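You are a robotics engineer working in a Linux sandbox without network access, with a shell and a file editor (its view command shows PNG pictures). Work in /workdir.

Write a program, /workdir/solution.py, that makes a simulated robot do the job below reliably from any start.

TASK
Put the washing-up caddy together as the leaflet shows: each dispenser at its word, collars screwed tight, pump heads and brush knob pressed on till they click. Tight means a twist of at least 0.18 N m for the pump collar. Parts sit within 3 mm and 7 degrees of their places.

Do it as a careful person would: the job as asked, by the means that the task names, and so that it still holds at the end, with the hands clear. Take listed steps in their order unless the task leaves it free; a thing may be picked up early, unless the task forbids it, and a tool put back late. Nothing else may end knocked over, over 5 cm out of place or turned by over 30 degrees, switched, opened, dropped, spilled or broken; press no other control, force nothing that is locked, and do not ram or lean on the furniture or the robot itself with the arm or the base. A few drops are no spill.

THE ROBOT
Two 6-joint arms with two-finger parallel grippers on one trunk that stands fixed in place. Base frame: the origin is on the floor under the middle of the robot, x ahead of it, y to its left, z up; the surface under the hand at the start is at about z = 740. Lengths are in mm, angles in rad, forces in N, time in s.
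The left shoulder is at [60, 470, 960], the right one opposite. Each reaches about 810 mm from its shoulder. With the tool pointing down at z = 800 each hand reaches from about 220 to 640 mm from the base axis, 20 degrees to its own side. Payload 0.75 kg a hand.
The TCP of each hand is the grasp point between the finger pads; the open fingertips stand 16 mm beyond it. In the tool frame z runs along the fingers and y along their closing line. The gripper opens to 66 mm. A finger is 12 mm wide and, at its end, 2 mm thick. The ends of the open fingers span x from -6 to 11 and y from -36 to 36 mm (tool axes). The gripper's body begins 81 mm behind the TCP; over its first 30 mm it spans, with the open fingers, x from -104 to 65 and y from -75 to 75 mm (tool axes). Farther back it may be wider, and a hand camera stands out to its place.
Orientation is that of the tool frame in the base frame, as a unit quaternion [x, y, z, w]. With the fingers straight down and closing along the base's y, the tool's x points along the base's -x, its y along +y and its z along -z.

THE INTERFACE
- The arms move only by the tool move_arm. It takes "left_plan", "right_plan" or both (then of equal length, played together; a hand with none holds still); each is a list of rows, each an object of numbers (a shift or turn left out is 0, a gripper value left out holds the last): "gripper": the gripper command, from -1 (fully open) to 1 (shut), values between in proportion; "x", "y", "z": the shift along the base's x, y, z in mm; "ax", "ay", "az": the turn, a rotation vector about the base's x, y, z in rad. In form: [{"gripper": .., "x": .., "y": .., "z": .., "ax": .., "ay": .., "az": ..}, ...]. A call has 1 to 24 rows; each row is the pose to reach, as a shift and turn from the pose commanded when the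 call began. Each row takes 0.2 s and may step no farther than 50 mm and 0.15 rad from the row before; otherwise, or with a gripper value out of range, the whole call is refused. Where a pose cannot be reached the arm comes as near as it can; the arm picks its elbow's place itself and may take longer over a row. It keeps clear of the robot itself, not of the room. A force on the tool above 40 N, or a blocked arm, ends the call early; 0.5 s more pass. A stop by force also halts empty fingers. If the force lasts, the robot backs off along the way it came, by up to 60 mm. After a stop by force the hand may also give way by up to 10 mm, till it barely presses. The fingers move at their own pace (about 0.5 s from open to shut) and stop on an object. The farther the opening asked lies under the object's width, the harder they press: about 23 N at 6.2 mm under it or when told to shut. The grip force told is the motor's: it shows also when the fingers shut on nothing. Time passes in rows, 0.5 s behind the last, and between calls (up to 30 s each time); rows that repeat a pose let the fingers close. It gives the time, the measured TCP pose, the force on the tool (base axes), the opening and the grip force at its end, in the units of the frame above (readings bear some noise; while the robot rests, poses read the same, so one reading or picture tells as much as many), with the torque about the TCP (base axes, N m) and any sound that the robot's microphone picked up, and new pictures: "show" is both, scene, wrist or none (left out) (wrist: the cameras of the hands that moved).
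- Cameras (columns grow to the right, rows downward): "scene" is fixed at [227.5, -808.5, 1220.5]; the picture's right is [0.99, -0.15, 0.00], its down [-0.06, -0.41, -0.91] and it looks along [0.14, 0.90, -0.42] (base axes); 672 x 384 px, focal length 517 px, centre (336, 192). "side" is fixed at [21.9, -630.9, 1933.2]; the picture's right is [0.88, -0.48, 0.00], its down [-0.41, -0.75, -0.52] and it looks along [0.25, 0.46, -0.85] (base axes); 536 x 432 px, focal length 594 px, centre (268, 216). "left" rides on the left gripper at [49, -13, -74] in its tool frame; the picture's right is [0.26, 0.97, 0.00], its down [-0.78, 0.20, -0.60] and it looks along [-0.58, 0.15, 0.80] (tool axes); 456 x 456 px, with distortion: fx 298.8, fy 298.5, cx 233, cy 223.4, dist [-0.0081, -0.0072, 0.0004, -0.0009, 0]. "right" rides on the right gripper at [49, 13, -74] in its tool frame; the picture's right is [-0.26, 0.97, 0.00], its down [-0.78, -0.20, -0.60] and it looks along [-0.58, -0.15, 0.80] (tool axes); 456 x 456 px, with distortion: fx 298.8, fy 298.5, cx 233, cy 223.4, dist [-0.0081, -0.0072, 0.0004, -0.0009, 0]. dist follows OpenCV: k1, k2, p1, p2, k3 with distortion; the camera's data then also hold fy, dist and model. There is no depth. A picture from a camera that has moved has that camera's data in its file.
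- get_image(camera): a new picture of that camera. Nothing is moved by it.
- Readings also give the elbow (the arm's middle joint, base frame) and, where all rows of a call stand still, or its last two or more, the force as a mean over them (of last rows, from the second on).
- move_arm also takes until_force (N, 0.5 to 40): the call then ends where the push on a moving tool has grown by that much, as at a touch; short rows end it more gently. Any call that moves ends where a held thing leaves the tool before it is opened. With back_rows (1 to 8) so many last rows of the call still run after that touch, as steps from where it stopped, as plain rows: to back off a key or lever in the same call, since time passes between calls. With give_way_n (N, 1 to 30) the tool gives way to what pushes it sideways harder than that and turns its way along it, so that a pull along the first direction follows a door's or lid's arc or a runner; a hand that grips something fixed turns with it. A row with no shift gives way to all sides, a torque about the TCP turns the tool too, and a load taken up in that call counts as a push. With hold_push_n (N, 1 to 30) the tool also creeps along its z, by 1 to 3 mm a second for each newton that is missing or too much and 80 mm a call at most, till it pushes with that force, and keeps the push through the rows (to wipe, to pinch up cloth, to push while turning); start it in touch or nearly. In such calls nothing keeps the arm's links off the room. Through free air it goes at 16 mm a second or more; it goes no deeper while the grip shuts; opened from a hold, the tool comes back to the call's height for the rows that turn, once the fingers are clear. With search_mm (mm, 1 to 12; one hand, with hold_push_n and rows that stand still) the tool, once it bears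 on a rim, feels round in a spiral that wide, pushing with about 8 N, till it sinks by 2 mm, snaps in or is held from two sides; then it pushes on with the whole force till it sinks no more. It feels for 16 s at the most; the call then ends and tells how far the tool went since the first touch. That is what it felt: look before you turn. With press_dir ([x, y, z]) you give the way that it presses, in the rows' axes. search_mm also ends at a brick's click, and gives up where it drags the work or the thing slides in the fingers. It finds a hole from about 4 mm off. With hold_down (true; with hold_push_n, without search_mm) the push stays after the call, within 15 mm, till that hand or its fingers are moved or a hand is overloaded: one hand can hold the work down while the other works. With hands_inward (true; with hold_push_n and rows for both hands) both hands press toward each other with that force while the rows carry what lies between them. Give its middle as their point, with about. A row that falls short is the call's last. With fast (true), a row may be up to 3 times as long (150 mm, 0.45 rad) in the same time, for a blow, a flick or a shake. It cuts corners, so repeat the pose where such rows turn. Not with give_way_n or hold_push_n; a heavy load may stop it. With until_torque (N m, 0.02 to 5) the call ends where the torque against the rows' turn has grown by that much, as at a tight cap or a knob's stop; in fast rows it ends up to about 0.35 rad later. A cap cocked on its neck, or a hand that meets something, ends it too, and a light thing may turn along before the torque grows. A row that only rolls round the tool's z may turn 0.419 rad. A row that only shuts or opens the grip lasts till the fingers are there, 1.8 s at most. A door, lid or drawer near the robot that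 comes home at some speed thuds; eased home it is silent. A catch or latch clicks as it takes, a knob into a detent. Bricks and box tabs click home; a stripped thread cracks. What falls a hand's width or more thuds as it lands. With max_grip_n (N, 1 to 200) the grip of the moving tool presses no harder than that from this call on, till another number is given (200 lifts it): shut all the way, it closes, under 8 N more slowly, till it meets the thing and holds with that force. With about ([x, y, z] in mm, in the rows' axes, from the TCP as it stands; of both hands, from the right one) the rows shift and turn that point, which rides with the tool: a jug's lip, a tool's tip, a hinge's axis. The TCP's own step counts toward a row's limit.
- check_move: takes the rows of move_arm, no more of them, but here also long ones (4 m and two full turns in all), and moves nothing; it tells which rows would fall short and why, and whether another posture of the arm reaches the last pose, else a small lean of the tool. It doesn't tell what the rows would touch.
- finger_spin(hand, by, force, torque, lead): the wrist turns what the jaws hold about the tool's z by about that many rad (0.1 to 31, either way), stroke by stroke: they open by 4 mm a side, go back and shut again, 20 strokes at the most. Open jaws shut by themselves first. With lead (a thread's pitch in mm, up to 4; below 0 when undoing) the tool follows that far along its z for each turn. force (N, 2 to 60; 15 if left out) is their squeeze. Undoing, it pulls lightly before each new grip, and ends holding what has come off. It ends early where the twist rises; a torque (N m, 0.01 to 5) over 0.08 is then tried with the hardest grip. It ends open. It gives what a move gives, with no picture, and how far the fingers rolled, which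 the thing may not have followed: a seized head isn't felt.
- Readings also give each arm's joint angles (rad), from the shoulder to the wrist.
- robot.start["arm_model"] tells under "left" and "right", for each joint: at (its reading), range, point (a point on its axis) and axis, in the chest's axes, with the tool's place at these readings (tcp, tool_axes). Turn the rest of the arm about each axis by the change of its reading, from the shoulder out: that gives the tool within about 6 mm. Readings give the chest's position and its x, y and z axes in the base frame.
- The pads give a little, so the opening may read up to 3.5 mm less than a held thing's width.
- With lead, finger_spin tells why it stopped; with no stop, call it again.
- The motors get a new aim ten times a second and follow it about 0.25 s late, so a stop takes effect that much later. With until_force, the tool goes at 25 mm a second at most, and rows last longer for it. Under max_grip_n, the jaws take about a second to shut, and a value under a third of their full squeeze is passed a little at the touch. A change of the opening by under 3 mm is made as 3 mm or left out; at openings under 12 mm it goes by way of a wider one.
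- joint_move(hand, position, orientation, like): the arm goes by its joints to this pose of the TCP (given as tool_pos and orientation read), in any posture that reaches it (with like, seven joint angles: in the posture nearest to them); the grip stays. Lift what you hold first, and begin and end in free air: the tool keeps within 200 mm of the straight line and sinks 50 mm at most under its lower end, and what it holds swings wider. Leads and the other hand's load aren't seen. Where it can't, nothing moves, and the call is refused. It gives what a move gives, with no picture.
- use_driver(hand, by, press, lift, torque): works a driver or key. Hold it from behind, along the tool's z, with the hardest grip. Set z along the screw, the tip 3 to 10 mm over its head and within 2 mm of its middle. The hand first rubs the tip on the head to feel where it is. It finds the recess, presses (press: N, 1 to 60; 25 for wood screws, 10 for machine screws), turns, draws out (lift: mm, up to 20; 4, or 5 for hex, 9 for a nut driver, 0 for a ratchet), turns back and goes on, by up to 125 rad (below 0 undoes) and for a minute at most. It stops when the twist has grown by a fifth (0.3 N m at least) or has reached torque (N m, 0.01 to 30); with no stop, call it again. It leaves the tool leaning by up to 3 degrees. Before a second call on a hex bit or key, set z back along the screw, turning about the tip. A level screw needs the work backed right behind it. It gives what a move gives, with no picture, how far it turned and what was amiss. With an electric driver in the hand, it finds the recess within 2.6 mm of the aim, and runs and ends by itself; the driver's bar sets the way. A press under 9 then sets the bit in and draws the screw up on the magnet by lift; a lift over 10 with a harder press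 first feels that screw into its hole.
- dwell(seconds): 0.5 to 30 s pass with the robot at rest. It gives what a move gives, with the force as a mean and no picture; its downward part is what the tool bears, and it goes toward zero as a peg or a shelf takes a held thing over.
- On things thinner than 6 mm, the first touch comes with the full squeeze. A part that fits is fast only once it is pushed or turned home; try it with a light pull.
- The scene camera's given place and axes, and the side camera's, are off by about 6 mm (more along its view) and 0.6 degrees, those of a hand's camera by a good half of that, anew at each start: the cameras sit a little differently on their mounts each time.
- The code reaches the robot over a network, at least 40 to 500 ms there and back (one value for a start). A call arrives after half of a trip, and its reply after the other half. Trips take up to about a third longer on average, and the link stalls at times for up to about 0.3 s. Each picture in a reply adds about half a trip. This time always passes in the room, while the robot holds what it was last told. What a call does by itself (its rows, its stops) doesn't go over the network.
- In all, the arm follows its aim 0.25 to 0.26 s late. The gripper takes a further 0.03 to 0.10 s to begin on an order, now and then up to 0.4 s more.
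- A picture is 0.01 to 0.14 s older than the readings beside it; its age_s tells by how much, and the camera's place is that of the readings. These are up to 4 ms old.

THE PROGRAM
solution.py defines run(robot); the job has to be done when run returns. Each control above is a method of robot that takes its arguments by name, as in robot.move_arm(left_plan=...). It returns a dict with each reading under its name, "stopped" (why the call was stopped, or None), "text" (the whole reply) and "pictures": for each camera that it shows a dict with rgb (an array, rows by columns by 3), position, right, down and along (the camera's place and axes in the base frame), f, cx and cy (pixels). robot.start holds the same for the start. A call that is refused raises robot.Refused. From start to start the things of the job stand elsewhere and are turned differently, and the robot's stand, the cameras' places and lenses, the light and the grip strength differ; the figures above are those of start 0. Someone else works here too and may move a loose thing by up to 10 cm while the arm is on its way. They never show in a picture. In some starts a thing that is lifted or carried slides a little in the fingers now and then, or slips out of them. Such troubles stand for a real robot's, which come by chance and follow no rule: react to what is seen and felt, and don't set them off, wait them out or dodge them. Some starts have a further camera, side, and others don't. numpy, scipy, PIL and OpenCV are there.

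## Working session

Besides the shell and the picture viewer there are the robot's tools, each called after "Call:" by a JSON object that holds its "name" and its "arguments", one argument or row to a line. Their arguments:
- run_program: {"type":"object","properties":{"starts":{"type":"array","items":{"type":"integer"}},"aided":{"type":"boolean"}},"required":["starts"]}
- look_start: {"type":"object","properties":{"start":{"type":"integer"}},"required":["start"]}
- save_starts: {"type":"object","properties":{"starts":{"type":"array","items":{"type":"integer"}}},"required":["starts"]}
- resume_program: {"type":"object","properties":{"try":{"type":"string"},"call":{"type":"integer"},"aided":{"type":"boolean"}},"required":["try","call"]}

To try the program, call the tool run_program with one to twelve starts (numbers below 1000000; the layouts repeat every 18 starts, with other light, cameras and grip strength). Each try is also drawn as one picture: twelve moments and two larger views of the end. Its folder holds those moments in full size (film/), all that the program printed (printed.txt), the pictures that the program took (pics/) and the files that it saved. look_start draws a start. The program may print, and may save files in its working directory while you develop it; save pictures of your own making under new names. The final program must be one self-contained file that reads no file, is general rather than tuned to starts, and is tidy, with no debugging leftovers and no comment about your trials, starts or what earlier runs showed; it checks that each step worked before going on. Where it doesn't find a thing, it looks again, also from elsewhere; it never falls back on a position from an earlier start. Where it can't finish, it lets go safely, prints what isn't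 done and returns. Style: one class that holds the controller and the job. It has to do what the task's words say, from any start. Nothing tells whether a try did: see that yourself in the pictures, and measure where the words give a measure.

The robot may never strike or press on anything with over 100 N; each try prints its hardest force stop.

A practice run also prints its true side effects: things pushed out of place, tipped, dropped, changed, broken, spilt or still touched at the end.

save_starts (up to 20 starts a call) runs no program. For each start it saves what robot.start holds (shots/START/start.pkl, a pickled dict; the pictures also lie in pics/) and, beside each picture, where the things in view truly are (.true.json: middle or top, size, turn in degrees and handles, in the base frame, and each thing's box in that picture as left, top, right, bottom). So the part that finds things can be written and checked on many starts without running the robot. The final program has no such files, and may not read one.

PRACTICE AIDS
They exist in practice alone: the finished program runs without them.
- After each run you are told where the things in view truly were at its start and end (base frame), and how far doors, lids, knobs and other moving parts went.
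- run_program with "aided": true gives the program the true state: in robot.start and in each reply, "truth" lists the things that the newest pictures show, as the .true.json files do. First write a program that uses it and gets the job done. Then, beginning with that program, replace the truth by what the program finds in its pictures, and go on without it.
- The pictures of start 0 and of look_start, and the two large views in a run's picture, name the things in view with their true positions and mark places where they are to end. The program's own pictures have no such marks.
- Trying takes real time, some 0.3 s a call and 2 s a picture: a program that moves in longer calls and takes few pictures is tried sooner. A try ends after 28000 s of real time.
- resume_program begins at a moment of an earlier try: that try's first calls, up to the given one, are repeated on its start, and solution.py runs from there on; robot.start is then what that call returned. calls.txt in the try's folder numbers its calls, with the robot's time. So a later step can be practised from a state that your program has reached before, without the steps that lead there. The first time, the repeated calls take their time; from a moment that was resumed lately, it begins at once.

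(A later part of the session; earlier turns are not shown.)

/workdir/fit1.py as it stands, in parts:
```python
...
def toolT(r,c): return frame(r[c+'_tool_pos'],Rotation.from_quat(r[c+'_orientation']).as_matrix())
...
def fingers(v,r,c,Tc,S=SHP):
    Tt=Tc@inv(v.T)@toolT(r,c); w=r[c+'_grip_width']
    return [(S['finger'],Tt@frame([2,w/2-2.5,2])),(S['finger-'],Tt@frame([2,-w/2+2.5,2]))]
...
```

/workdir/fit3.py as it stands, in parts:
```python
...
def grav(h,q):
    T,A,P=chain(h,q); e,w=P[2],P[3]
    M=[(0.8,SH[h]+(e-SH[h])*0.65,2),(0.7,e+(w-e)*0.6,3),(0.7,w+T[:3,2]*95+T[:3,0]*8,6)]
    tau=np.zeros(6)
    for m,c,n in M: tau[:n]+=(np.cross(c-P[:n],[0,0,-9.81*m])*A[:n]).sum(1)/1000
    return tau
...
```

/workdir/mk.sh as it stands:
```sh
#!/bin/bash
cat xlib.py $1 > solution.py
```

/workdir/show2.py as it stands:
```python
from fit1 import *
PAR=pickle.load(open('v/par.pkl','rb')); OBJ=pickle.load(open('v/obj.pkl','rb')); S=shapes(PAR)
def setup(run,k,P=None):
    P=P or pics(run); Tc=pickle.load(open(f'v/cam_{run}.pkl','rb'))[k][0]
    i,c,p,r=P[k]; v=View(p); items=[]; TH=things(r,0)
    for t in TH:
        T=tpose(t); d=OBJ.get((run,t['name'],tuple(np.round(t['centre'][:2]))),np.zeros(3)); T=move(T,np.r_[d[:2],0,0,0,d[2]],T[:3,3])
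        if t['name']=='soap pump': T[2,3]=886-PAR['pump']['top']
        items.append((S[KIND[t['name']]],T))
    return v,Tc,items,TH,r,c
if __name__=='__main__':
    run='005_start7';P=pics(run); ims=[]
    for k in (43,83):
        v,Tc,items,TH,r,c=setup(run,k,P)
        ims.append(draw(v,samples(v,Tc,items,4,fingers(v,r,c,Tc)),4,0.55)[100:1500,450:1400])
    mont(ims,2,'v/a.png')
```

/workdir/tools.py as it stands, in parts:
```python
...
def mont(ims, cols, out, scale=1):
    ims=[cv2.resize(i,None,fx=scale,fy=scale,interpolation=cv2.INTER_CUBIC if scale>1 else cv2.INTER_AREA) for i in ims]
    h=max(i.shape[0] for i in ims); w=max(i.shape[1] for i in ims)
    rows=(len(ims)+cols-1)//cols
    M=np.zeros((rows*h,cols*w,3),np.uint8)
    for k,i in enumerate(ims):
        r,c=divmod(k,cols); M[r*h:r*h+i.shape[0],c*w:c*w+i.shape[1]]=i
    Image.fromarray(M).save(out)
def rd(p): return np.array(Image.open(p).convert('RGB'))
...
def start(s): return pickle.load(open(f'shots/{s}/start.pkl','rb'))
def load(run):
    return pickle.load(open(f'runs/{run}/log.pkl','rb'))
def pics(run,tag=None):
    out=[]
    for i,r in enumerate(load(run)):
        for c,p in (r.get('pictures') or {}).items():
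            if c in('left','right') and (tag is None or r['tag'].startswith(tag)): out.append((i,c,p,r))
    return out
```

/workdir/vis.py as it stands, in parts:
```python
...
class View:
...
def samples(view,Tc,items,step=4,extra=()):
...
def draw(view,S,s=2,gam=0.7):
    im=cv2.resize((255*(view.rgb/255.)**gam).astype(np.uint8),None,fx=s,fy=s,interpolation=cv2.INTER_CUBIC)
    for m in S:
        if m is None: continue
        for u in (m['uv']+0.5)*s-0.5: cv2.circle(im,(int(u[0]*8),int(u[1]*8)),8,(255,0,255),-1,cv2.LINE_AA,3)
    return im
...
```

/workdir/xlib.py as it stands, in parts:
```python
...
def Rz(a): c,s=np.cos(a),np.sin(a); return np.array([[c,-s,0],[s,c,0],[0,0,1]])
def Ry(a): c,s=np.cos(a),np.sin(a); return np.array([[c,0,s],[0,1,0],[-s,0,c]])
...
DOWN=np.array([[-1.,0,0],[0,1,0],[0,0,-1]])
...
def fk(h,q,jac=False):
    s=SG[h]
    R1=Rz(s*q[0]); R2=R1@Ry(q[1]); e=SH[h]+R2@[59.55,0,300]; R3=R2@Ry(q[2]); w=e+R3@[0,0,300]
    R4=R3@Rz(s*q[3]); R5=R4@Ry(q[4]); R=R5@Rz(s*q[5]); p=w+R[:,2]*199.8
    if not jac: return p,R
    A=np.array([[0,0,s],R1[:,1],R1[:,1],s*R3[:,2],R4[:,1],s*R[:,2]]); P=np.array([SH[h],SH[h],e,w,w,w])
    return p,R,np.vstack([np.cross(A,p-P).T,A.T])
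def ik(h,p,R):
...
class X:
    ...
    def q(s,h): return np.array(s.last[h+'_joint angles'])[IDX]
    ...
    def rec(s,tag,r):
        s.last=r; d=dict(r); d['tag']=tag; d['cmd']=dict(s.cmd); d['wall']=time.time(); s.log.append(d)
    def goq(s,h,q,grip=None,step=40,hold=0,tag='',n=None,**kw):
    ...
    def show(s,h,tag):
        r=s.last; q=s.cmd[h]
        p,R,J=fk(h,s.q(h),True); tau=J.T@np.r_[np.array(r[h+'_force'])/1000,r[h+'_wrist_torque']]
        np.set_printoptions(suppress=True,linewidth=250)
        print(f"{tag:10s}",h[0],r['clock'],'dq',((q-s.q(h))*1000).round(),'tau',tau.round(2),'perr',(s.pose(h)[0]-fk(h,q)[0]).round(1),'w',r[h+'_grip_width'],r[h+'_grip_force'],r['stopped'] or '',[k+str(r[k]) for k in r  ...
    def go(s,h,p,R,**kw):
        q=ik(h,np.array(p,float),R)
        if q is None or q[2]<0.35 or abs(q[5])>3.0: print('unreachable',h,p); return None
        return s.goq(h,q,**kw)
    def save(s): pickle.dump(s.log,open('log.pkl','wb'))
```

View /workdir/v/a.png

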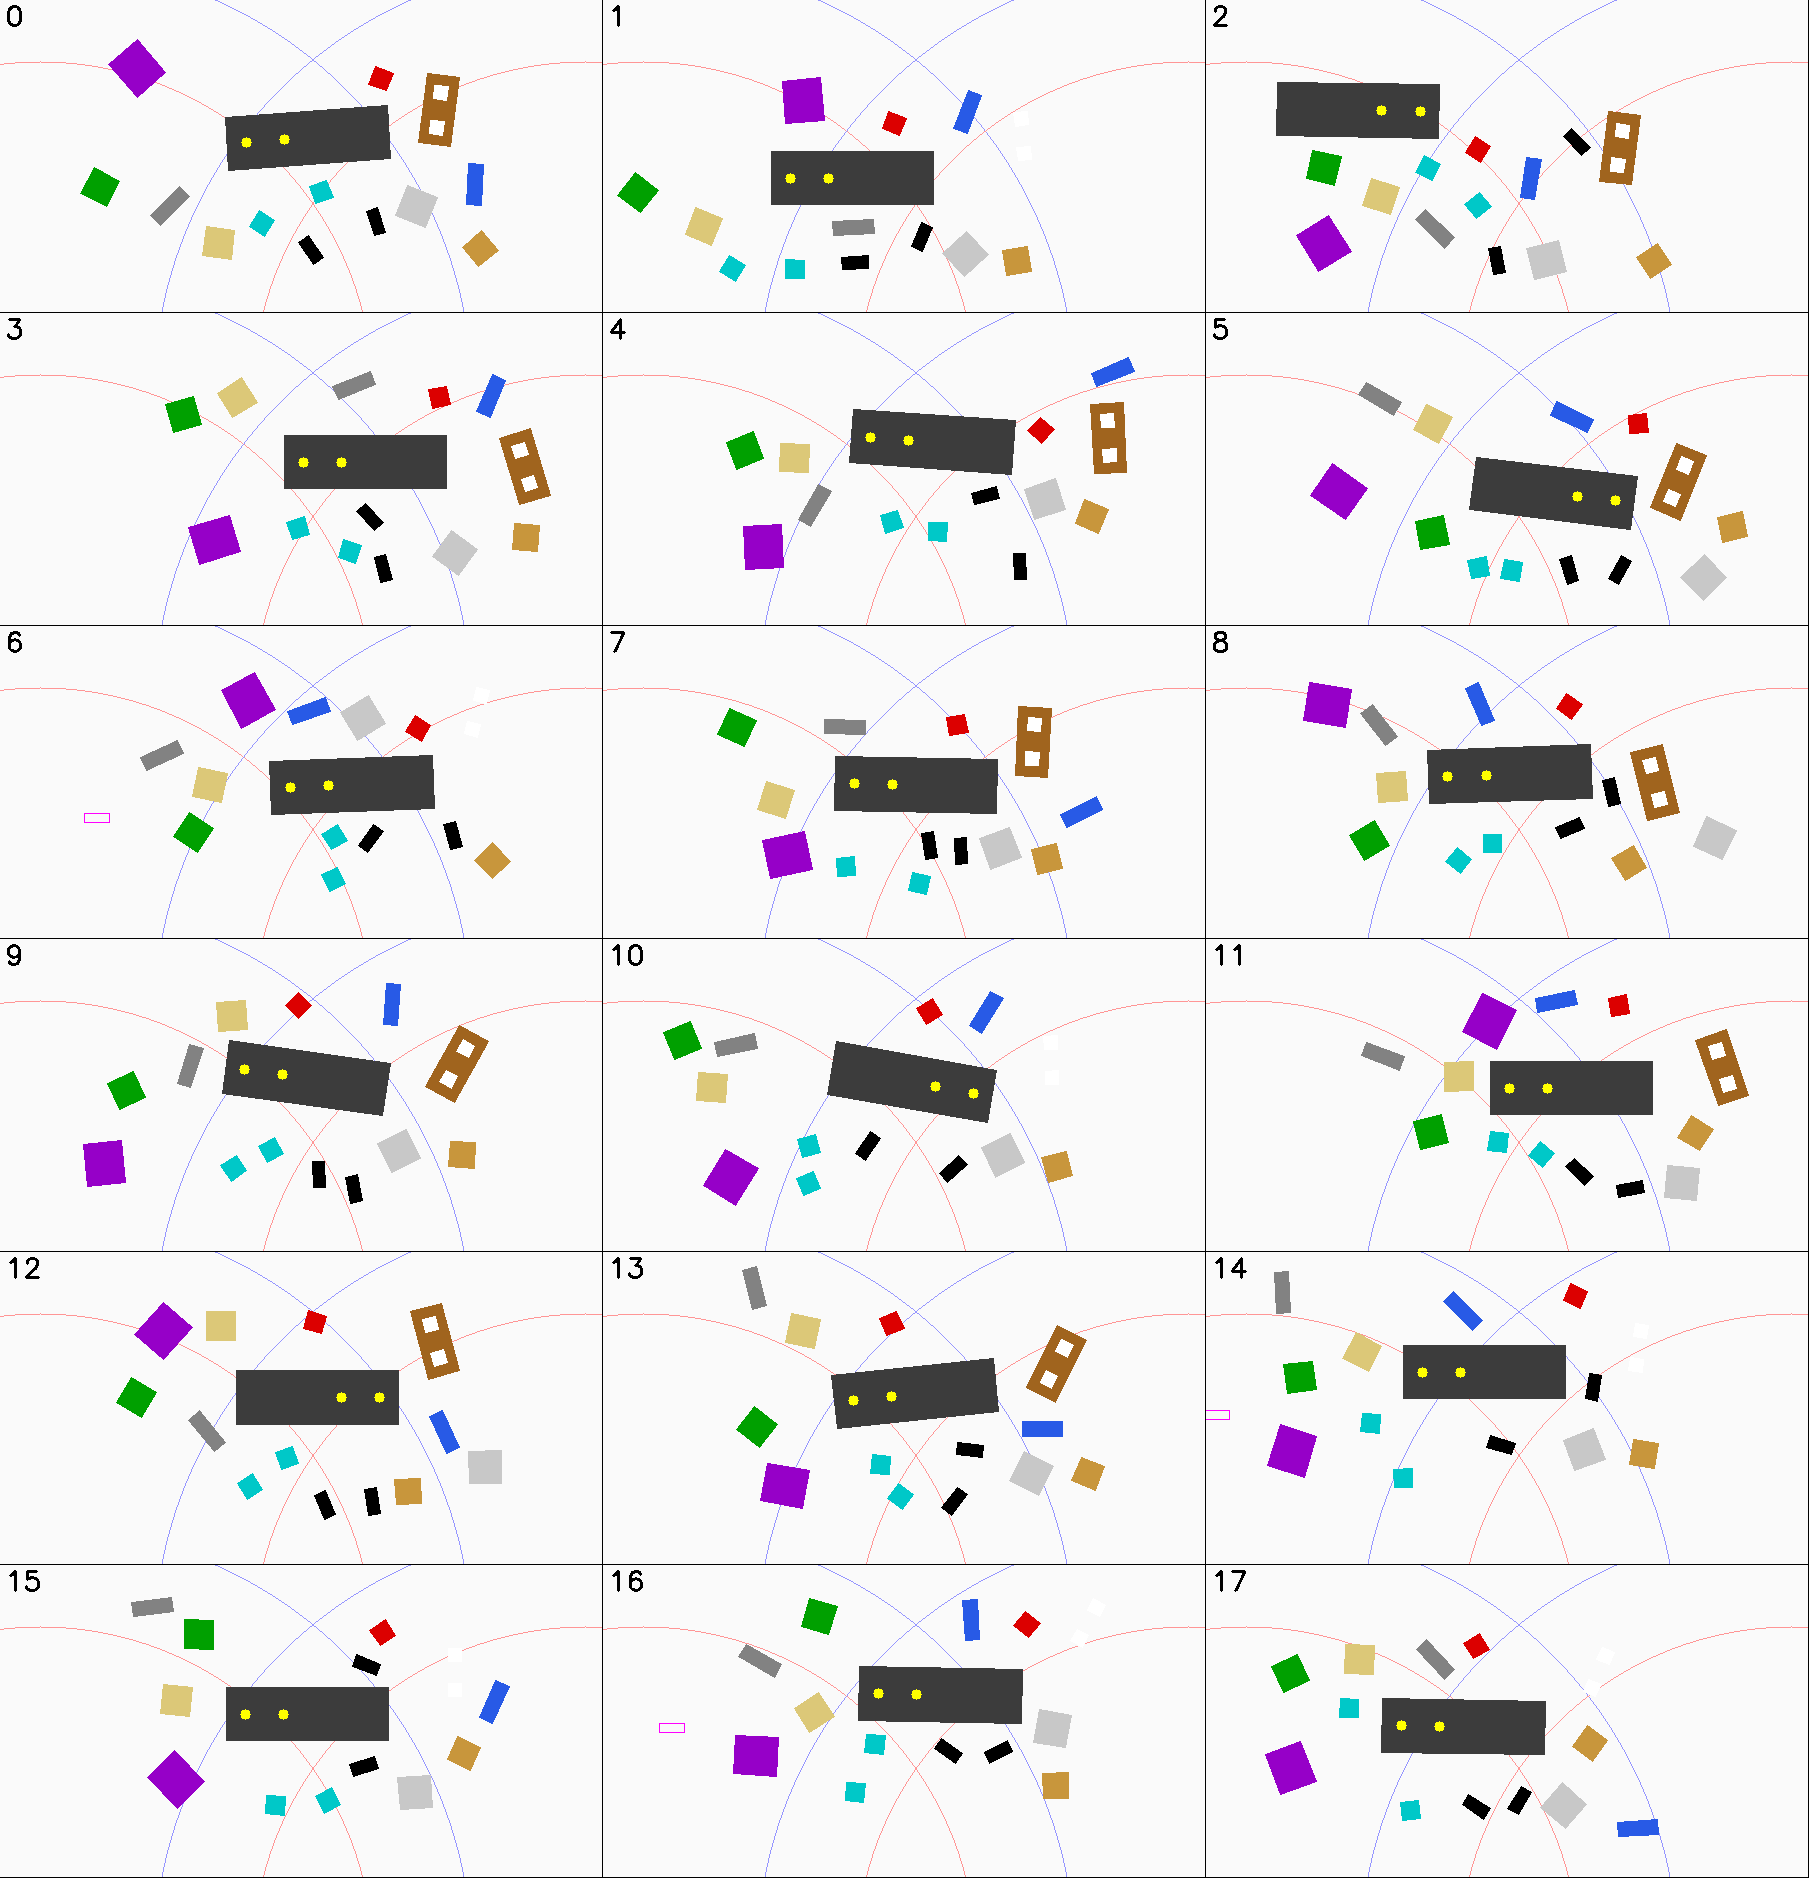

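```bash
cd /workdir && cat > fit5.py <<'E'
from fit3 import *
from xlib import fk
for run in ['005_start7','005_start12','005_start17','005_start8','004_start0','004_start3']:
    L=load(run)
    ages=[p.get('age_s') for r in L for p in (r.get('pictures') or {}).values()]
    print(run,'age',np.percentile(ages,[0,50,100]) if ages and ages[0] is not None else ages[:3])
    for h in('left','right'):
        E=[];TAU=[];G=[];DIR=[]
        for i,r in enumerate(L[1:],1):
            Tt=toolT(r,h); q=ik(h,Tt[:3,3],Tt[:3,:3]); qr=np.array(r[h+'_joint angles'])[[0,1,3,4,5,6]]
            if q is None or abs(q-qr).max()>0.02 or abs(r['cmd'][h]-L[i-1]['cmd'][h]).max()<0.01 or abs(r['cmd'][h]-q).max()>0.1: continue
            J=fk(h,q,True)[2]; TAU.append(J.T@np.r_[np.array(r[h+'_force'])/1000,r[h+'_wrist_torque']]); E.append(r['cmd'][h]-q); G.append(grav(h,q)); DIR.append(np.tanh((r['cmd'][h]-L[i-1]['cmd'][h])/0.03))
        if len(E)<12: continue
        E,TAU,G,DIR=map(np.array,(E,TAU,G,DIR)); out=[]
        for j in range(6):
            A=np.c_[TAU[:,j],G[:,j],np.ones(len(E))]; x=np.linalg.lstsq(A,E[:,j]*1e3,rcond=1e-6)[0]; r1=(E[:,j]*1e3-A@x).std()
            A=np.c_[DIR[:,j],G[:,j],np.ones(len(E))]; y=np.linalg.lstsq(A,E[:,j]*1e3,rcond=1e-6)[0]; r2=(E[:,j]*1e3-A@y).std()
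            out.append(f"  {h[0]} q{j+1} tau-fit {x.round(1)} ±{r1:.1f}  dir-fit {y.round(1)} ±{r2:.1f} tau sd {TAU[:,j].std():.2f}")
        if h=='left' or run=='005_start17': print('\n'.join(out))
E
python3 fit5.py; python3 -c "
from tools import *
print(load('005_start7')[40]['text'][:1800])"
```

```text
005_start7 age [0.02 0.03 0.05]
  l q1 tau-fit [-0.9  0.   4.9] ±4.8  dir-fit [0.8 0.  4.9] ±4.8 tau sd 0.29
  l q2 tau-fit [-5.4 -1.1  7.1] ±14.0  dir-fit [13.2 -3.7 20.6] ±10.8 tau sd 1.42
  l q3 tau-fit [-2.1 -7.9 22. ] ±15.6  dir-fit [ 6.5 -3.7  8.8] ±15.3 tau sd 2.32
  l q4 tau-fit [ 12.4  18.2 -12.9] ±8.8  dir-fit [  3.4  31.4 -13.2] ±8.6 tau sd 0.14
  l q5 tau-fit [-1.  63.1 -9.4] ±16.9  dir-fit [ 2.9 72.9 -9.2] ±16.8 tau sd 1.43
  l q6 tau-fit [  101.4 -1440.4     8.9] ±8.6  dir-fit [    3.3 -1761.      9. ] ±8.9 tau sd 0.03
005_start12 age [0.01 0.03 0.05]
  l q1 tau-fit [-1.2  0.   5. ] ±3.8  dir-fit [0.2 0.  4.9] ±3.8 tau sd 0.30
  l q2 tau-fit [-7.2 -0.3 -1.2] ±13.3  dir-fit [15.  -4.9 24.2] ±10.0 tau sd 1.43
  l q3 tau-fit [ -2.1   8.2 -24.3] ±16.9  dir-fit [  6.9  14.2 -43. ] ±16.5 tau sd 2.21
  l q4 tau-fit [ 10.6  24.9 -11.3] ±7.8  dir-fit [  2.4  31.5 -11.3] ±7.7 tau sd 0.13
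  l q5 tau-fit [-0.9 83.3 -9.6] ±16.6  dir-fit [ 1.6 89.7 -9.6] ±16.6 tau sd 1.48
  l q6 tau-fit [    6.3 -1083.6     6.7] ±6.7  dir-fit [    2.  -1039.4     6.6] ±6.5 tau sd 0.03
005_start17 age [0.1  0.11 0.14]
  l q1 tau-fit [1.8 0.  2.9] ±5.2  dir-fit [-0.9  0.   3. ] ±5.2 tau sd 0.30
  l q2 tau-fit [-8.  -1.   2.4] ±10.9  dir-fit [14.5 -3.5 14.7] ±6.7 tau sd 1.25
  l q3 tau-fit [-2.5 -2.4  4.3] ±11.1  dir-fit [ 5.7  1.  -6.3] ±10.8 tau sd 1.81
  l q4 tau-fit [  0.1 136.2  -6.8] ±9.8  dir-fit [  1.2 140.2  -6.8] ±9.7 tau sd 0.12
  l q5 tau-fit [-0.1 -6.  -2.5] ±11.6  dir-fit [ 3.4  4.5 -2.6] ±11.1 tau sd 1.18
  l q6 tau-fit [  -54.1 -7159.7     3.3] ±8.5  dir-fit [   -0.5 -7067.      3.2] ±8.7 tau sd 0.04
  r q1 tau-fit [-0.4  0.   4.9] ±6.0  dir-fit [-0.7  0.   4.9] ±6.0 tau sd 0.32
  r q2 tau-fit [-6.6  1.6 -5.6] ±16.2  dir-fit [17.2 -2.1 13.6] ±9.6 tau sd 1.16
  r q3 tau-fit [-5.3  1.3 -3.8] ±15.1  dir-fit [ 9.6  0.7 -3.5] ±16.3 tau sd 2.06
  r q4 tau-fit [20.7 75.1 -8.4] ±10.0  dir-fit [  3.2 101.7  -7.4] ±10.1 tau sd 0.13
  r q5 tau-fit [   8.  -165.6  -13.8] ±17.1  dir-fit [   9.6 -115.4  -12.6] ±18.6 tau sd 1.43
  r q6 tau-fit [   12.3 -7071.9     1.6] ±6.7  dir-fit [    1.1 -7190.6     1.5] ±6.7 tau sd 0.04
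005_start8 age [0.11 0.13 0.14]
  l q1 tau-fit [1.6 0.  2.7] ±4.8  dir-fit [0.8 0.  2.7] ±4.8 tau sd 0.26
  l q2 tau-fit [-6.7  0.9 -3. ] ±12.9  dir-fit [13.5 -1.9 11.4] ±10.1 tau sd 1.36
  l q3 tau-fit [ -1.7 -27.6  72.1] ±17.7  dir-fit [  5.  -23.8  60.1] ±17.5 tau sd 2.17
  l q4 tau-fit [ 2.5 71.1 -9.4] ±8.1  dir-fit [ 2.4 79.3 -9.4] ±7.9 tau sd 0.11
  l q5 tau-fit [ 0.4 32.5 -0.7] ±17.1  dir-fit [ 4.  45.1 -0.9] ±16.7 tau sd 1.50
  l q6 tau-fit [  -23.2 -4289.2     2.8] ±7.1  dir-fit [    1.8 -4273.6     2.7] ±7.0 tau sd 0.04
004_start0 age [0.03 0.05 0.11]
  l q1 tau-fit [-1.7  0.  -0. ] ±2.4  dir-fit [0.5 0.  0. ] ±2.4 tau sd 0.18
  l q2 tau-fit [-7.6  1.  -2.1] ±10.1  dir-fit [16.  -5.2 32.4] ±5.9 tau sd 1.36
  l q3 tau-fit [ -4.6 -23.3  64.1] ±6.4  dir-fit [  9.2 -15.3  38.8] ±6.7 tau sd 1.77
  l q4 tau-fit [   3.9 -193.2  -10.7] ±2.6  dir-fit [   1.  -161.6   -9.6] ±2.6 tau sd 0.11
  l q5 tau-fit [  3.1 -86.2  -3. ] ±6.2  dir-fit [  6.2 -15.    1.4] ±4.9 tau sd 1.01
  l q6 tau-fit [-89.3 225.   -2.3] ±3.7  dir-fit [   4.3 -799.7   -1.7] ±3.2 tau sd 0.03
004_start3 age [0.1  0.11 0.12]
  l q1 tau-fit [1.8 0.  3.5] ±3.4  dir-fit [1.7 0.  3.7] ±3.1 tau sd 0.18
  l q2 tau-fit [-6.9 -0.5  8.7] ±10.3  dir-fit [16.3 -5.4 36.9] ±5.3 tau sd 1.40
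  l q3 tau-fit [ -4.6 -36.4 103.7] ±6.0  dir-fit [ 10.1 -21.4  57.2] ±6.3 tau sd 1.86
  l q4 tau-fit [  -7.4 -100.2  -12.5] ±2.6  dir-fit [  3.9 -36.  -10.3] ±2.0 tau sd 0.11
  l q5 tau-fit [  3.7 -71.2  -7.6] ±5.9  dir-fit [ 5.9 -4.7 -4.1] ±5.5 tau sd 1.09
  l q6 tau-fit [  -63.9 -1631.9     3.7] ±4.1  dir-fit [    4.1 -2828.1     4.4] ±3.2 tau sd 0.02
clock: 74.4
left_tool_pos: [330.1, 240.2, 930.1]
left_orientation: [0.022, 0.985, -0.004, 0.169]
left_force: [5.7, -6.1, -0.3]
left_wrist_torque: [0.11, 0.12, 0.09]
left_grip_width: 66.0
left_grip_force: 0.2
left_joint angles: [0.838, -0.059, 0.0, 2.133, -0.319, 0.852, 0.979]
left_elbow: [88.0, 438.9, 1263.0]
right_tool_pos: [330.8, -380.1, 1034.4]
right_orientation: [-0.001, 1.0, 0.006, -0.002]
right_force: [1.0, 0.3, -0.1]
right_wrist_torque: [0.01, -0.02, -0.01]
right_grip_width: 66.0
right_grip_force: 0.1
right_joint angles: [0.312, -0.239, 0.0, 1.916, 0.012, 1.466, 0.309]
right_elbow: [47.0, -473.9, 1266.2]
left joints allow a turn about the tool's z of: [4.014, -1.92]
chest position: [0.2, 0.0, 959.9]
chest axes: [[1.0, 0.0, 0.0], [0.0, 1.0, 0.0], [0.0, 0.0, 1.0]]
```

```bash
cd /workdir && cat > fit6.py <<'E'
from fit3 import *
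from xlib import fk
for run in ['005_start7','005_start12','005_start17','005_start8','004_start0','004_start3']:
    L=load(run)
    for h in('left','right'):
        ds=[];dr=np.zeros(6)
        for i,r in enumerate(L[1:],1):
            Tt=toolT(r,h); q=ik(h,Tt[:3,3],Tt[:3,:3]); qr=np.array(r[h+'_joint angles'])[[0,1,3,4,5,6]]
            if any('reach' in k for k in r): break
            d=r['cmd'][h]-L[i-1]['cmd'][h]; dr=np.clip(dr+d/np.array([.002,.015,.008,.003,.003,.003]),-1,1)
            if q is None or abs(q-qr).max()>0.02 or abs(d).max()<0.01 or q[2]<0.5: continue
            J=fk(h,q,True)[2]; ds.append((q,fk(h,r['cmd'][h]),J.T@np.r_[np.array(r[h+'_force'])/1000,r[h+'_wrist_torque']],grav(h,q),dr,d))
        if len(ds)<12: continue
        def E(x): return np.array([ik(h,p+x[:3],R@rot(x[3:6]/1e3))-q for q,(p,R),*_ in ds])*1e3
        TAU,G,DIR=[np.array([d[k] for d in ds]) for k in(2,3,4)]
        f=lambda x:np.r_[(E(x)-DIR*x[6:12]-G*x[12:18]).ravel(),x*0.01]
        s=least_squares(f,np.zeros(18),loss='soft_l1'); x=s.x
        r=(E(x)-DIR*x[6:12]-G*x[12:18])
        print(run,h[0],len(ds),'off',x[:6].round(1),'fric',x[6:12].round(1),'sag',x[12:].round(1),'res',np.median(abs(r),0).round(1))
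        if run=='005_start7' and h=='left':
            for d,e,t,g in list(zip(ds,E(x),TAU,G))[10:40]: print((d[5]*1e3).round(),e.round(1),t.round(2),g.round(1)[1:5])
E
python3 fit6.py
```

```text
005_start7 l 67 off [ -0.3   0.5   7.9  16.7 -12.1  -1.7] fric [ 1.1 13.2  9.1  1.7  5.1  4.2] sag [  0.   -3.1  -1.  -16.5  -0.2 102.9] res [1.8 3.8 4.6 2.3 3.4 3.6]
[   0.    0.    0.    0.    0. 1800.] [ -1.7 -17.   -2.5   1.3  -5.4   9. ] [-0.22  1.32  2.74 -0.17  1.19 -0.03] [ 6.   3.2 -0.   0. ]
[   54.   238.  -350.    -8.  -188. -2444.] [  0.4 -13.   -5.9   5.1  -4.6  -4.8] [-0.37  1.29  3.71 -0.18  2.49  0.01] [ 7.2  3.4 -0.   0.1]
[-269.   -3.    4.  139.  568.  425.] [ -4.5 -23.6  -0.9   6.4   2.1  -0.6] [-0.17  0.67  0.7  -0.26  0.05 -0.03] [ 6.9  3.  -0.1 -0.2]
[-144.  162. -245. -131. -187. -449.] [  0.3  -6.9 -11.5  -2.9  -2.7  -7.3] [-0.43  1.67  4.05 -0.12  2.97  0.01] [ 7.7  3.2 -0.  -0.1]
[   0.   29.  101.    0. -129.   -0.] [ 0.1 -1.7 -2.2 -1.  -5.4 -5.7] [-0.09 -1.87 -1.4   0.09 -0.25  0.03] [ 7.7  3.2 -0.  -0.1]
[   0.  -29. -101.    0.  129.    0.] [ -0.1 -27.7 -25.5  -0.   11.4  -3.2] [-0.14  2.02  1.41  0.01  0.16  0.  ] [ 7.7  3.2 -0.  -0.1]
[ 233. -502.  857. -299. -598.  892.] [  2.7 -35.7  10.5  -7.   -6.2   7.7] [ 0.22  0.29 -2.57 -0.12 -1.66  0.04] [5.4 3.1 0.1 0.1]
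[   0.   72.   67.  -40. -132.   59.] [ 1.6 -7.2  8.3 -6.2 -5.6 11.5] [-0.05 -1.46 -1.13 -0.03 -0.09  0.07] [5.4 2.9 0.1 0.1]
[  0. -72. -67.  40. 132. -59.] [  2.2 -32.8 -13.    1.2   8.1   0.4] [-0.02  2.44  1.8   0.17  0.1  -0.04] [5.3 3.1 0.1 0.1]
[ -370.   270.  -454.   389.   377. -1953.] [ -3.6 -10.2 -11.9   1.2   4.7  -5.4] [-0.03  1.    3.43 -0.29  2.12 -0.03] [ 6.8  3.2 -0.  -0. ]
[   0.   49.   78.    4. -126.  -12.] [ -4.6 -10.8   6.6   0.9  -7.   -3.6] [-0.02 -1.48 -1.19 -0.04 -0.13 -0.02] [ 6.9  3.1 -0.  -0. ]
[  0. -49. -78.  -4. 126.  12.] [ -3.4 -36.3  -9.5  -4.2   1.2   0. ] [-0.5   2.21  1.32 -0.23 -0.13  0.02] [ 6.8  3.2 -0.  -0. ]
[ 369.  -95.  149.  -90.   -4. 1062.] [ -4.7 -29.4  -3.9  -0.7   3.3   1.8] [-0.06 -0.58 -3.58  0.07 -2.28  0.  ] [ 6.2  3.1 -0.  -0.1]
[   0.   54.   75.    0. -129.   -0.] [ -4.9  -3.8   8.7   1.6 -12.6  -4. ] [-0.54 -1.63 -1.35 -0.13 -0.13  0.02] [ 6.2  3.  -0.  -0.1]
[  0. -54. -75.  -0. 129.   0.] [ -4.  -32.7 -16.2   0.4   8.1  -4. ] [ 0.07  1.86  0.98  0.13 -0.32  0.03] [ 6.2  3.  -0.  -0.1]
[ 300. -425.  630. -336. -425.  996.] [  2.1 -24.2   3.9  -8.7  -4.9   8.3] [ 0.25  0.02 -2.52 -0.14 -1.41  0.05] [3.8 3.  0.1 0.1]
[   0.   90.   73.  -60. -152.   84.] [  2.1 -10.5  10.2  -8.8  -5.8  12.2] [ 0.14 -1.55 -1.82 -0.16 -0.38  0.02] [4.  2.8 0.1 0.1]
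[  0. -90. -73.  60. 152. -84.] [  0.4 -24.5  -8.8   1.6   3.3  -0.3] [ 0.01  1.76  1.6   0.16  0.09 -0.05] [3.8 3.  0.1 0.1]
[ -467.   247.  -360.   432.   286. -2102.] [ -1.4  -6.1 -13.3   1.1   6.   -1.1] [ 0.06  0.57  2.74 -0.21  1.42 -0.02] [ 5.2  3.  -0.  -0. ]
[   0.   66.   73.    8. -138.  -16.] [-2.5 -7.7  1.   0.5  1.7 -5.7] [-0.13 -1.17 -1.23 -0.06 -0.2  -0.03] [ 5.4  2.9 -0.  -0. ]
[  0. -66. -73.  -8. 138.  16.] [ -0.9 -30.6 -17.7  -6.9  12.5   7.3] [ 0.22  2.    1.33  0.13 -0.18  0.06] [ 5.3  3.  -0.  -0. ]
[ 346.  -31.   40.  -97.   38. 1109.] [  2.5 -22.2  -5.2   0.1  10.8   7.8] [ 0.   -0.35 -3.11  0.07 -2.09  0.02] [ 5.   3.  -0.  -0.1]
[   0.   96.   94.    0. -190.    0.] [ 1.1 -0.   5.1  3.8 -7.8 -0.6] [-0.16 -1.09 -1.24 -0.04 -0.21 -0.01] [ 5.1  2.7 -0.  -0. ]
[  0. -96. -94.  -0. 190.  -0.] [ -1.6 -34.1 -14.3   1.3  12.3  -1.1] [-0.27  1.44  0.72 -0.1  -0.38  0.05] [ 5.   2.9 -0.  -0.1]
[ 276. -351.  467. -334. -341.  975.] [ 10.6 -24.6   9.2 -13.   -5.8  17.4] [ 0.19 -0.24 -2.41 -0.13 -1.2   0.04] [3.  3.  0.1 0.1]
[   0.  247.  138. -218. -351.  270.] [ 7.2 -0.8  0.5 -1.9  2.5  4.9] [ 0.08 -1.11 -1.37 -0.11 -0.24  0.02] [3.5 2.2 0.1 0.1]
[   0. -247. -138.  218.  351. -270.] [  8.  -29.5  -6.4   0.2  12.4   8.1] [ 0.3   1.69  1.91  0.32  0.18 -0.01] [3.  3.  0.1 0.1]
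[ -434.   222.  -293.   433.   248. -2078.] [ -8.6  -6.5  -7.    7.3   0.5 -13. ] [ 0.45  0.64  2.87 -0.04  1.4  -0.03] [ 4.3  3.  -0.  -0. ]
[   0.  185.  131.   27. -314.  -44.] [  5.6  -2.1  13.   -5.  -14.7  11.3] [-0.07 -1.36 -1.41 -0.03 -0.23 -0.04] [ 4.7  2.5 -0.  -0. ]
[   0. -185. -131.  -27.  314.   44.] [  0.  -28.7  -8.5  -1.6   4.2   3.8] [0.13 1.56 1.51 0.06 0.08 0.02] [ 4.3  2.9 -0.  -0. ]
005_start7 r 100 off [  0.5   0.3   8.7 -18.  -12.4   0.9] fric [ 0.3 13.   9.   2.5  5.1  2.9] sag [ -0.   -2.8  -2.4 -13.7   8.2   4. ] res [2.  3.4 3.9 2.4 3.5 3.2]
005_start12 l 71 off [  0.7   0.4   7.4  14.2 -12.3  -2.5] fric [ 1.6 13.8  9.5  2.8  4.3  3.7] sag [  0.   -3.   -1.6 -28.1   3.8 141.1] res [1.5 2.7 3.3 1.8 2.9 3.1]
005_start12 r 83 off [  0.5   0.5   7.8 -15.3 -13.1  -0.1] fric [ 0.3 12.1  9.6  3.3  4.7  3.2] sag [ -0.   -2.7  -1.7   2.6 -26.6   8.2] res [1.8 3.4 3.7 2.4 3.7 2.8]
005_start17 l 99 off [  1.3  -0.    6.1   5.  -17.5   0.2] fric [ 0.8 13.8  8.   3.4  5.1  3.8] sag [  0.   -2.9  -1.9 -15.1 -11.5 153.5] res [1.3 2.9 3.4 2.1 2.6 2.6]
005_start17 r 62 off [ -0.2   0.5   9.5 -20.2 -10.7   0.4] fric [ 0.6 13.   6.1  2.6  5.2  3.7] sag [ -0.   -2.9  -2.3 -27.9   8.3 -17.8] res [1.4 2.3 3.1 2.2 2.8 3. ]
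005_start8 l 84 off [ -1.4   1.    6.6  11.6 -12.8  -1.1] fric [ 1.4 13.4  8.1  2.9  5.6  4.6] sag [  0.   -3.3  -1.2 -13.1  13.2 113.1] res [1.9 3.5 4.7 1.6 3.5 3.7]
005_start8 r 81 off [  0.8   0.2   9.5 -17.5 -13.8   2.4] fric [-0.1 12.2  7.8  3.3  5.3  2.8] sag [   0.    -2.2   -3.3    3.4   -9.8 -506.6] res [2.  3.  3.9 1.9 3.5 2.7]
004_start0 l 28 off [-2.6  0.5  6.2  9.1 -9.2 -0.3] fric [-0.1 14.   6.9  2.8  5.2  3.9] sag [  0.   -3.5   1.4 -10.8   3.9   8.1] res [0.9 2.5 2.8 0.8 1.4 1.6]
004_start3 l 28 off [-2.2  2.4  7.5  9.1 -6.2 -0.4] fric [ 1.6 14.1  9.   2.6  4.4  2.9] sag [  0.   -3.    0.5  61.6  11.7 -82. ] res [1.1 1.7 3.3 1.  1.8 1. ]
```

```bash
cd /workdir && cat > t2.py <<'E'
from show2 import *
P=pics('005_start12')
ims=[]
for k in (2,4,6,8,10,12):
    i,c,p,r=P[k]; v=View(p); F=fingers(v,r,c,v.T)
    ims.append(draw(v,samples(v,v.T,F,5),1.4,0.45))
mont(ims,3,'v/a.png')
E
python3 t2.py; python3 -c "
from tools import *
import glob
f=sorted(glob.glob('runs/005_start8/film/*')); print(f)
mont([rd(x) for x in f[2:8]],2,'v/b.png')"
```

```text
['runs/005_start8/film/00_0s.png', 'runs/005_start8/film/01_17s.png', 'runs/005_start8/film/02_43s.png', 'runs/005_start8/film/03_63s.png', 'runs/005_start8/film/04_81s.png', 'runs/005_start8/film/05_103s.png', 'runs/005_start8/film/06_123s.png', 'runs/005_start8/film/07_157s.png', 'runs/005_start8/film/08_187s.png', 'runs/005_start8/film/09_220s.png', 'runs/005_start8/film/10_272s.png', 'runs/005_start8/film/11_316s.png']
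```

View /workdir/v/a.png

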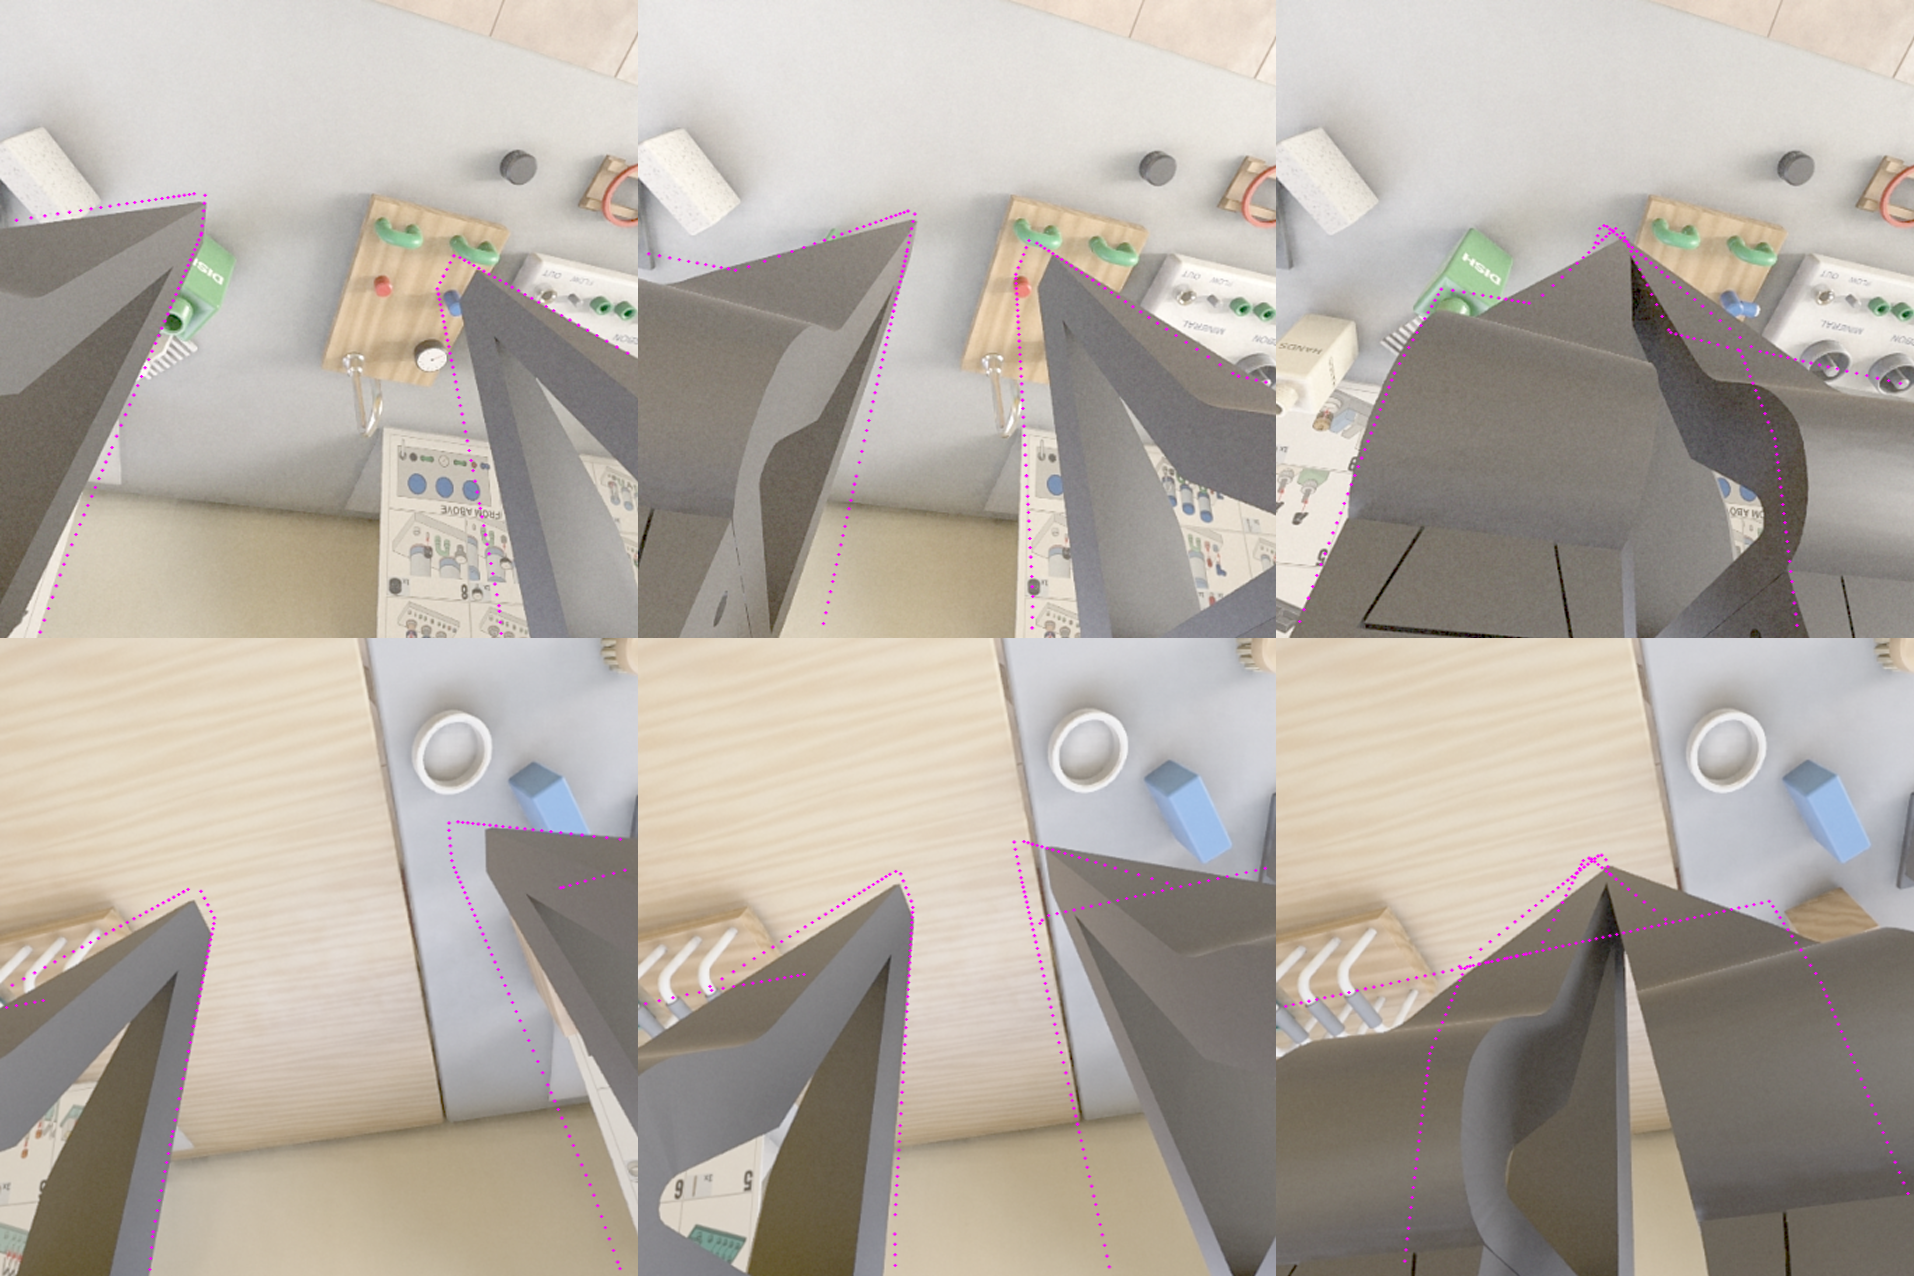

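View /workdir/v/b.png

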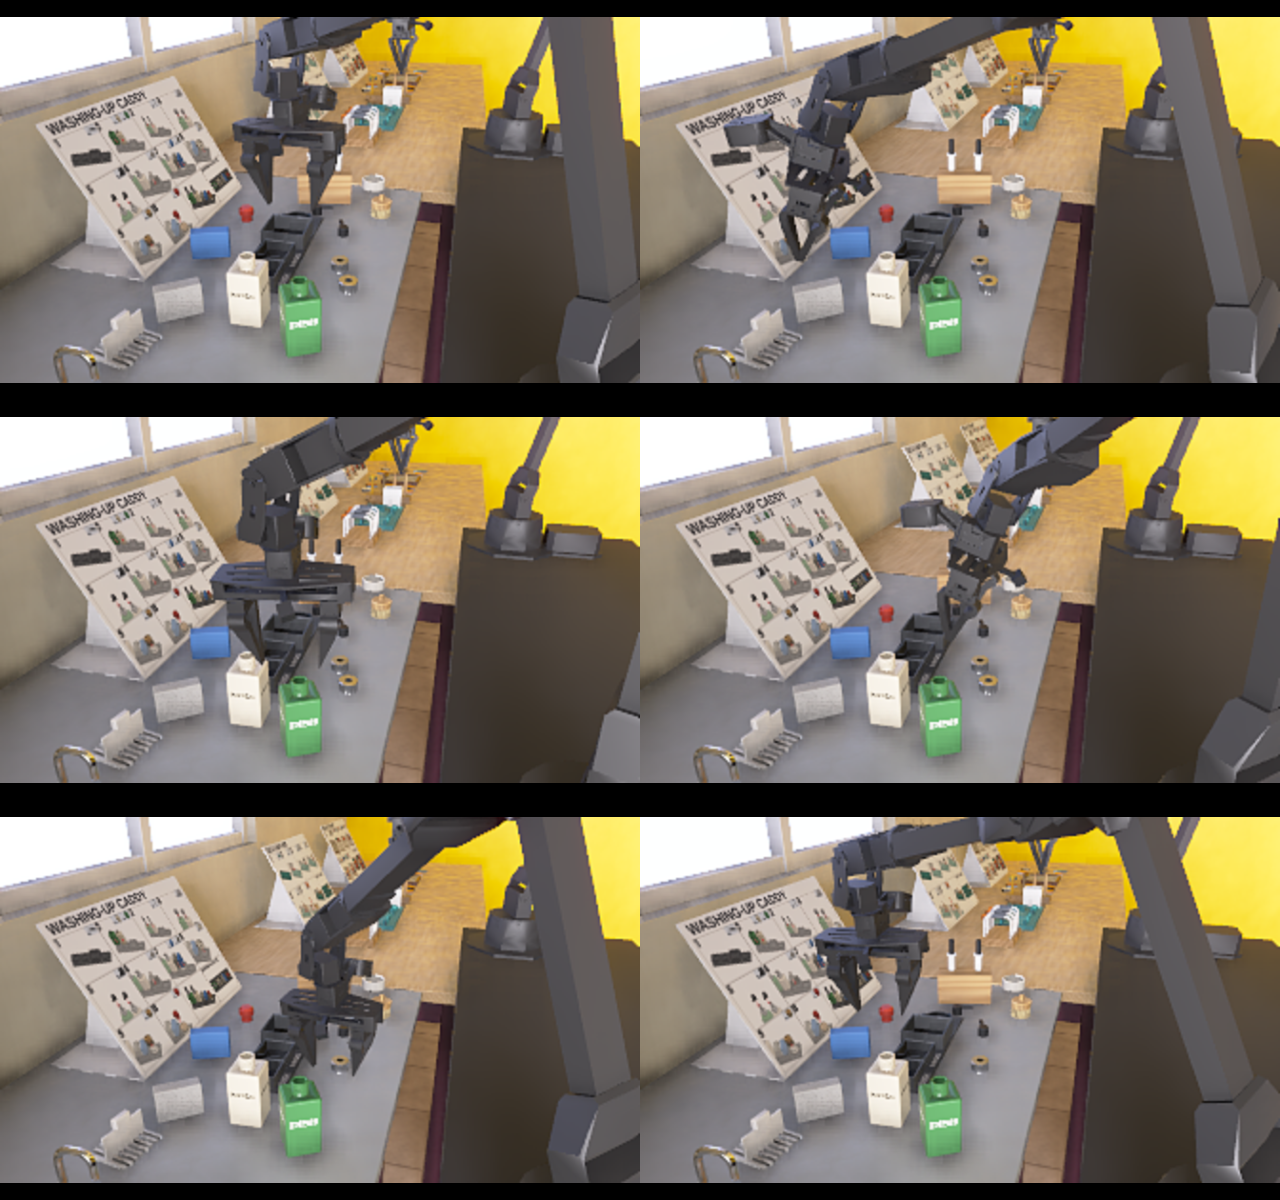

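```bash
cd /workdir && sed -i 's/^        print(f"{tag:10s}"/        print(file=open("log.txt","a"),*(f"{tag:10s}"/; s/if .reach. in k or .sound. in k\] or ..)$/if "reach" in k or "sound" in k] or ""))/' xlib.py && tail -8 xlib.py && cat > e4.py <<'E'
def run(robot):
    x=X(robot)
    T=robot.start['truth']
    home={'left':[330,380,1030],'right':[330,-380,1030]}
    for h in home: x.go(h,home[h],DOWN)
    def pic(tag,c): x.rec(tag,{**x.last,**robot.get_image(camera=c)})
    x.go('left',[300,60,920],Rz(-1.0)@DOWN)
    az=np.arctan2(530,240)
    for d,z in((230,960),(150,910)):
      x.go('right',[300-d*np.cos(az),60-d*np.sin(az),z],Rz(az)@Ry(-1.0)@DOWN)
      for yaw in (az-np.pi/2,az-3*np.pi/4,az-np.pi,az-5*np.pi/4,az-3*np.pi/2+0.1):
        x.go('left',[300,60,920],Rz(yaw)@DOWN,hold=2,grip=-1 if d>200 else 0,tag='pose')
        pic('grip','right')
    x.go('right',[300-230*np.cos(az),60-230*np.sin(az),1000],Rz(az)@Ry(-1.0)@DOWN)
    x.go('right',home['right'],DOWN)
    # small steps
    R=Rz(-0.7)@DOWN
    x.go('left',[480,120,930],R,grip=1,tag='a')
    for i in range(3): x.goq('left',x.cmd['left'],tag='rest')
    for j in range(6):
        q=x.cmd['left'].copy()
        for k in list(range(1,7))+list(range(5,-7,-1))+[0]:
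            d=np.zeros(6); d[j]=k*[.0007,.005,.004,.0015,.002,.002][j]
            x.goq('left',q+d,tag=f'j{j}',hold=1)
    c=[t for t in T if t['name']=='caddy base'][0]; a=np.radians(c['yaw']); p=np.array(c['centre'][:2])+34*np.array([np.cos(a),np.sin(a)])
    R=Rz(np.arctan2(p[1]+470,p[0]-60))@Ry(-0.4)@DOWN
    x.go('left',home['left'],DOWN)
    x.go('right',[*p,930],R,grip=1)
    x.go('right',[*p,790],R,tag='above')
    x.go('right',[*p,740],R,step=5,until_force=6,tag='touch')
    def raw(tag,**k): x.rec(tag,robot.move_arm(right_plan=[k]*3))
    raw('zero',z=0); raw('zero',z=0); raw('up',z=25); raw('zero',z=0)
    x.rec('slide',robot.move_arm(right_plan=[dict(y=10.*i) for i in range(1,13)]))
    raw('up',z=40);raw('up',z=40);raw('up',z=40)
    x.save()
E
./mk.sh e4.py; python3 -c "import solution"
```

```text
        p,R,J=fk(h,s.q(h),True); tau=J.T@np.r_[np.array(r[h+'_force'])/1000,r[h+'_wrist_torque']]
        np.set_printoptions(suppress=True,linewidth=250)
        print(file=open("log.txt","a"),*(f"{tag:10s}",h[0],r['clock'],'dq',((q-s.q(h))*1000).round(),'tau',tau.round(2),'perr',(s.pose(h)[0]-fk(h,q)[0]).round(1),'w',r[h+'_grip_width'],r[h+'_grip_force'],r['stopped'] or '',[k+str(r[k]) for k in r if "reach" in k or "sound" in k] or ""))
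    def go(s,h,p,R,**kw):
        q=ik(h,np.array(p,float),R)
        if q is None or q[2]<0.35 or abs(q[5])>3.0: print('unreachable',h,p); return None
        return s.goq(h,q,**kw)
    def save(s): pickle.dump(s.log,open('log.pkl','wb'))
```

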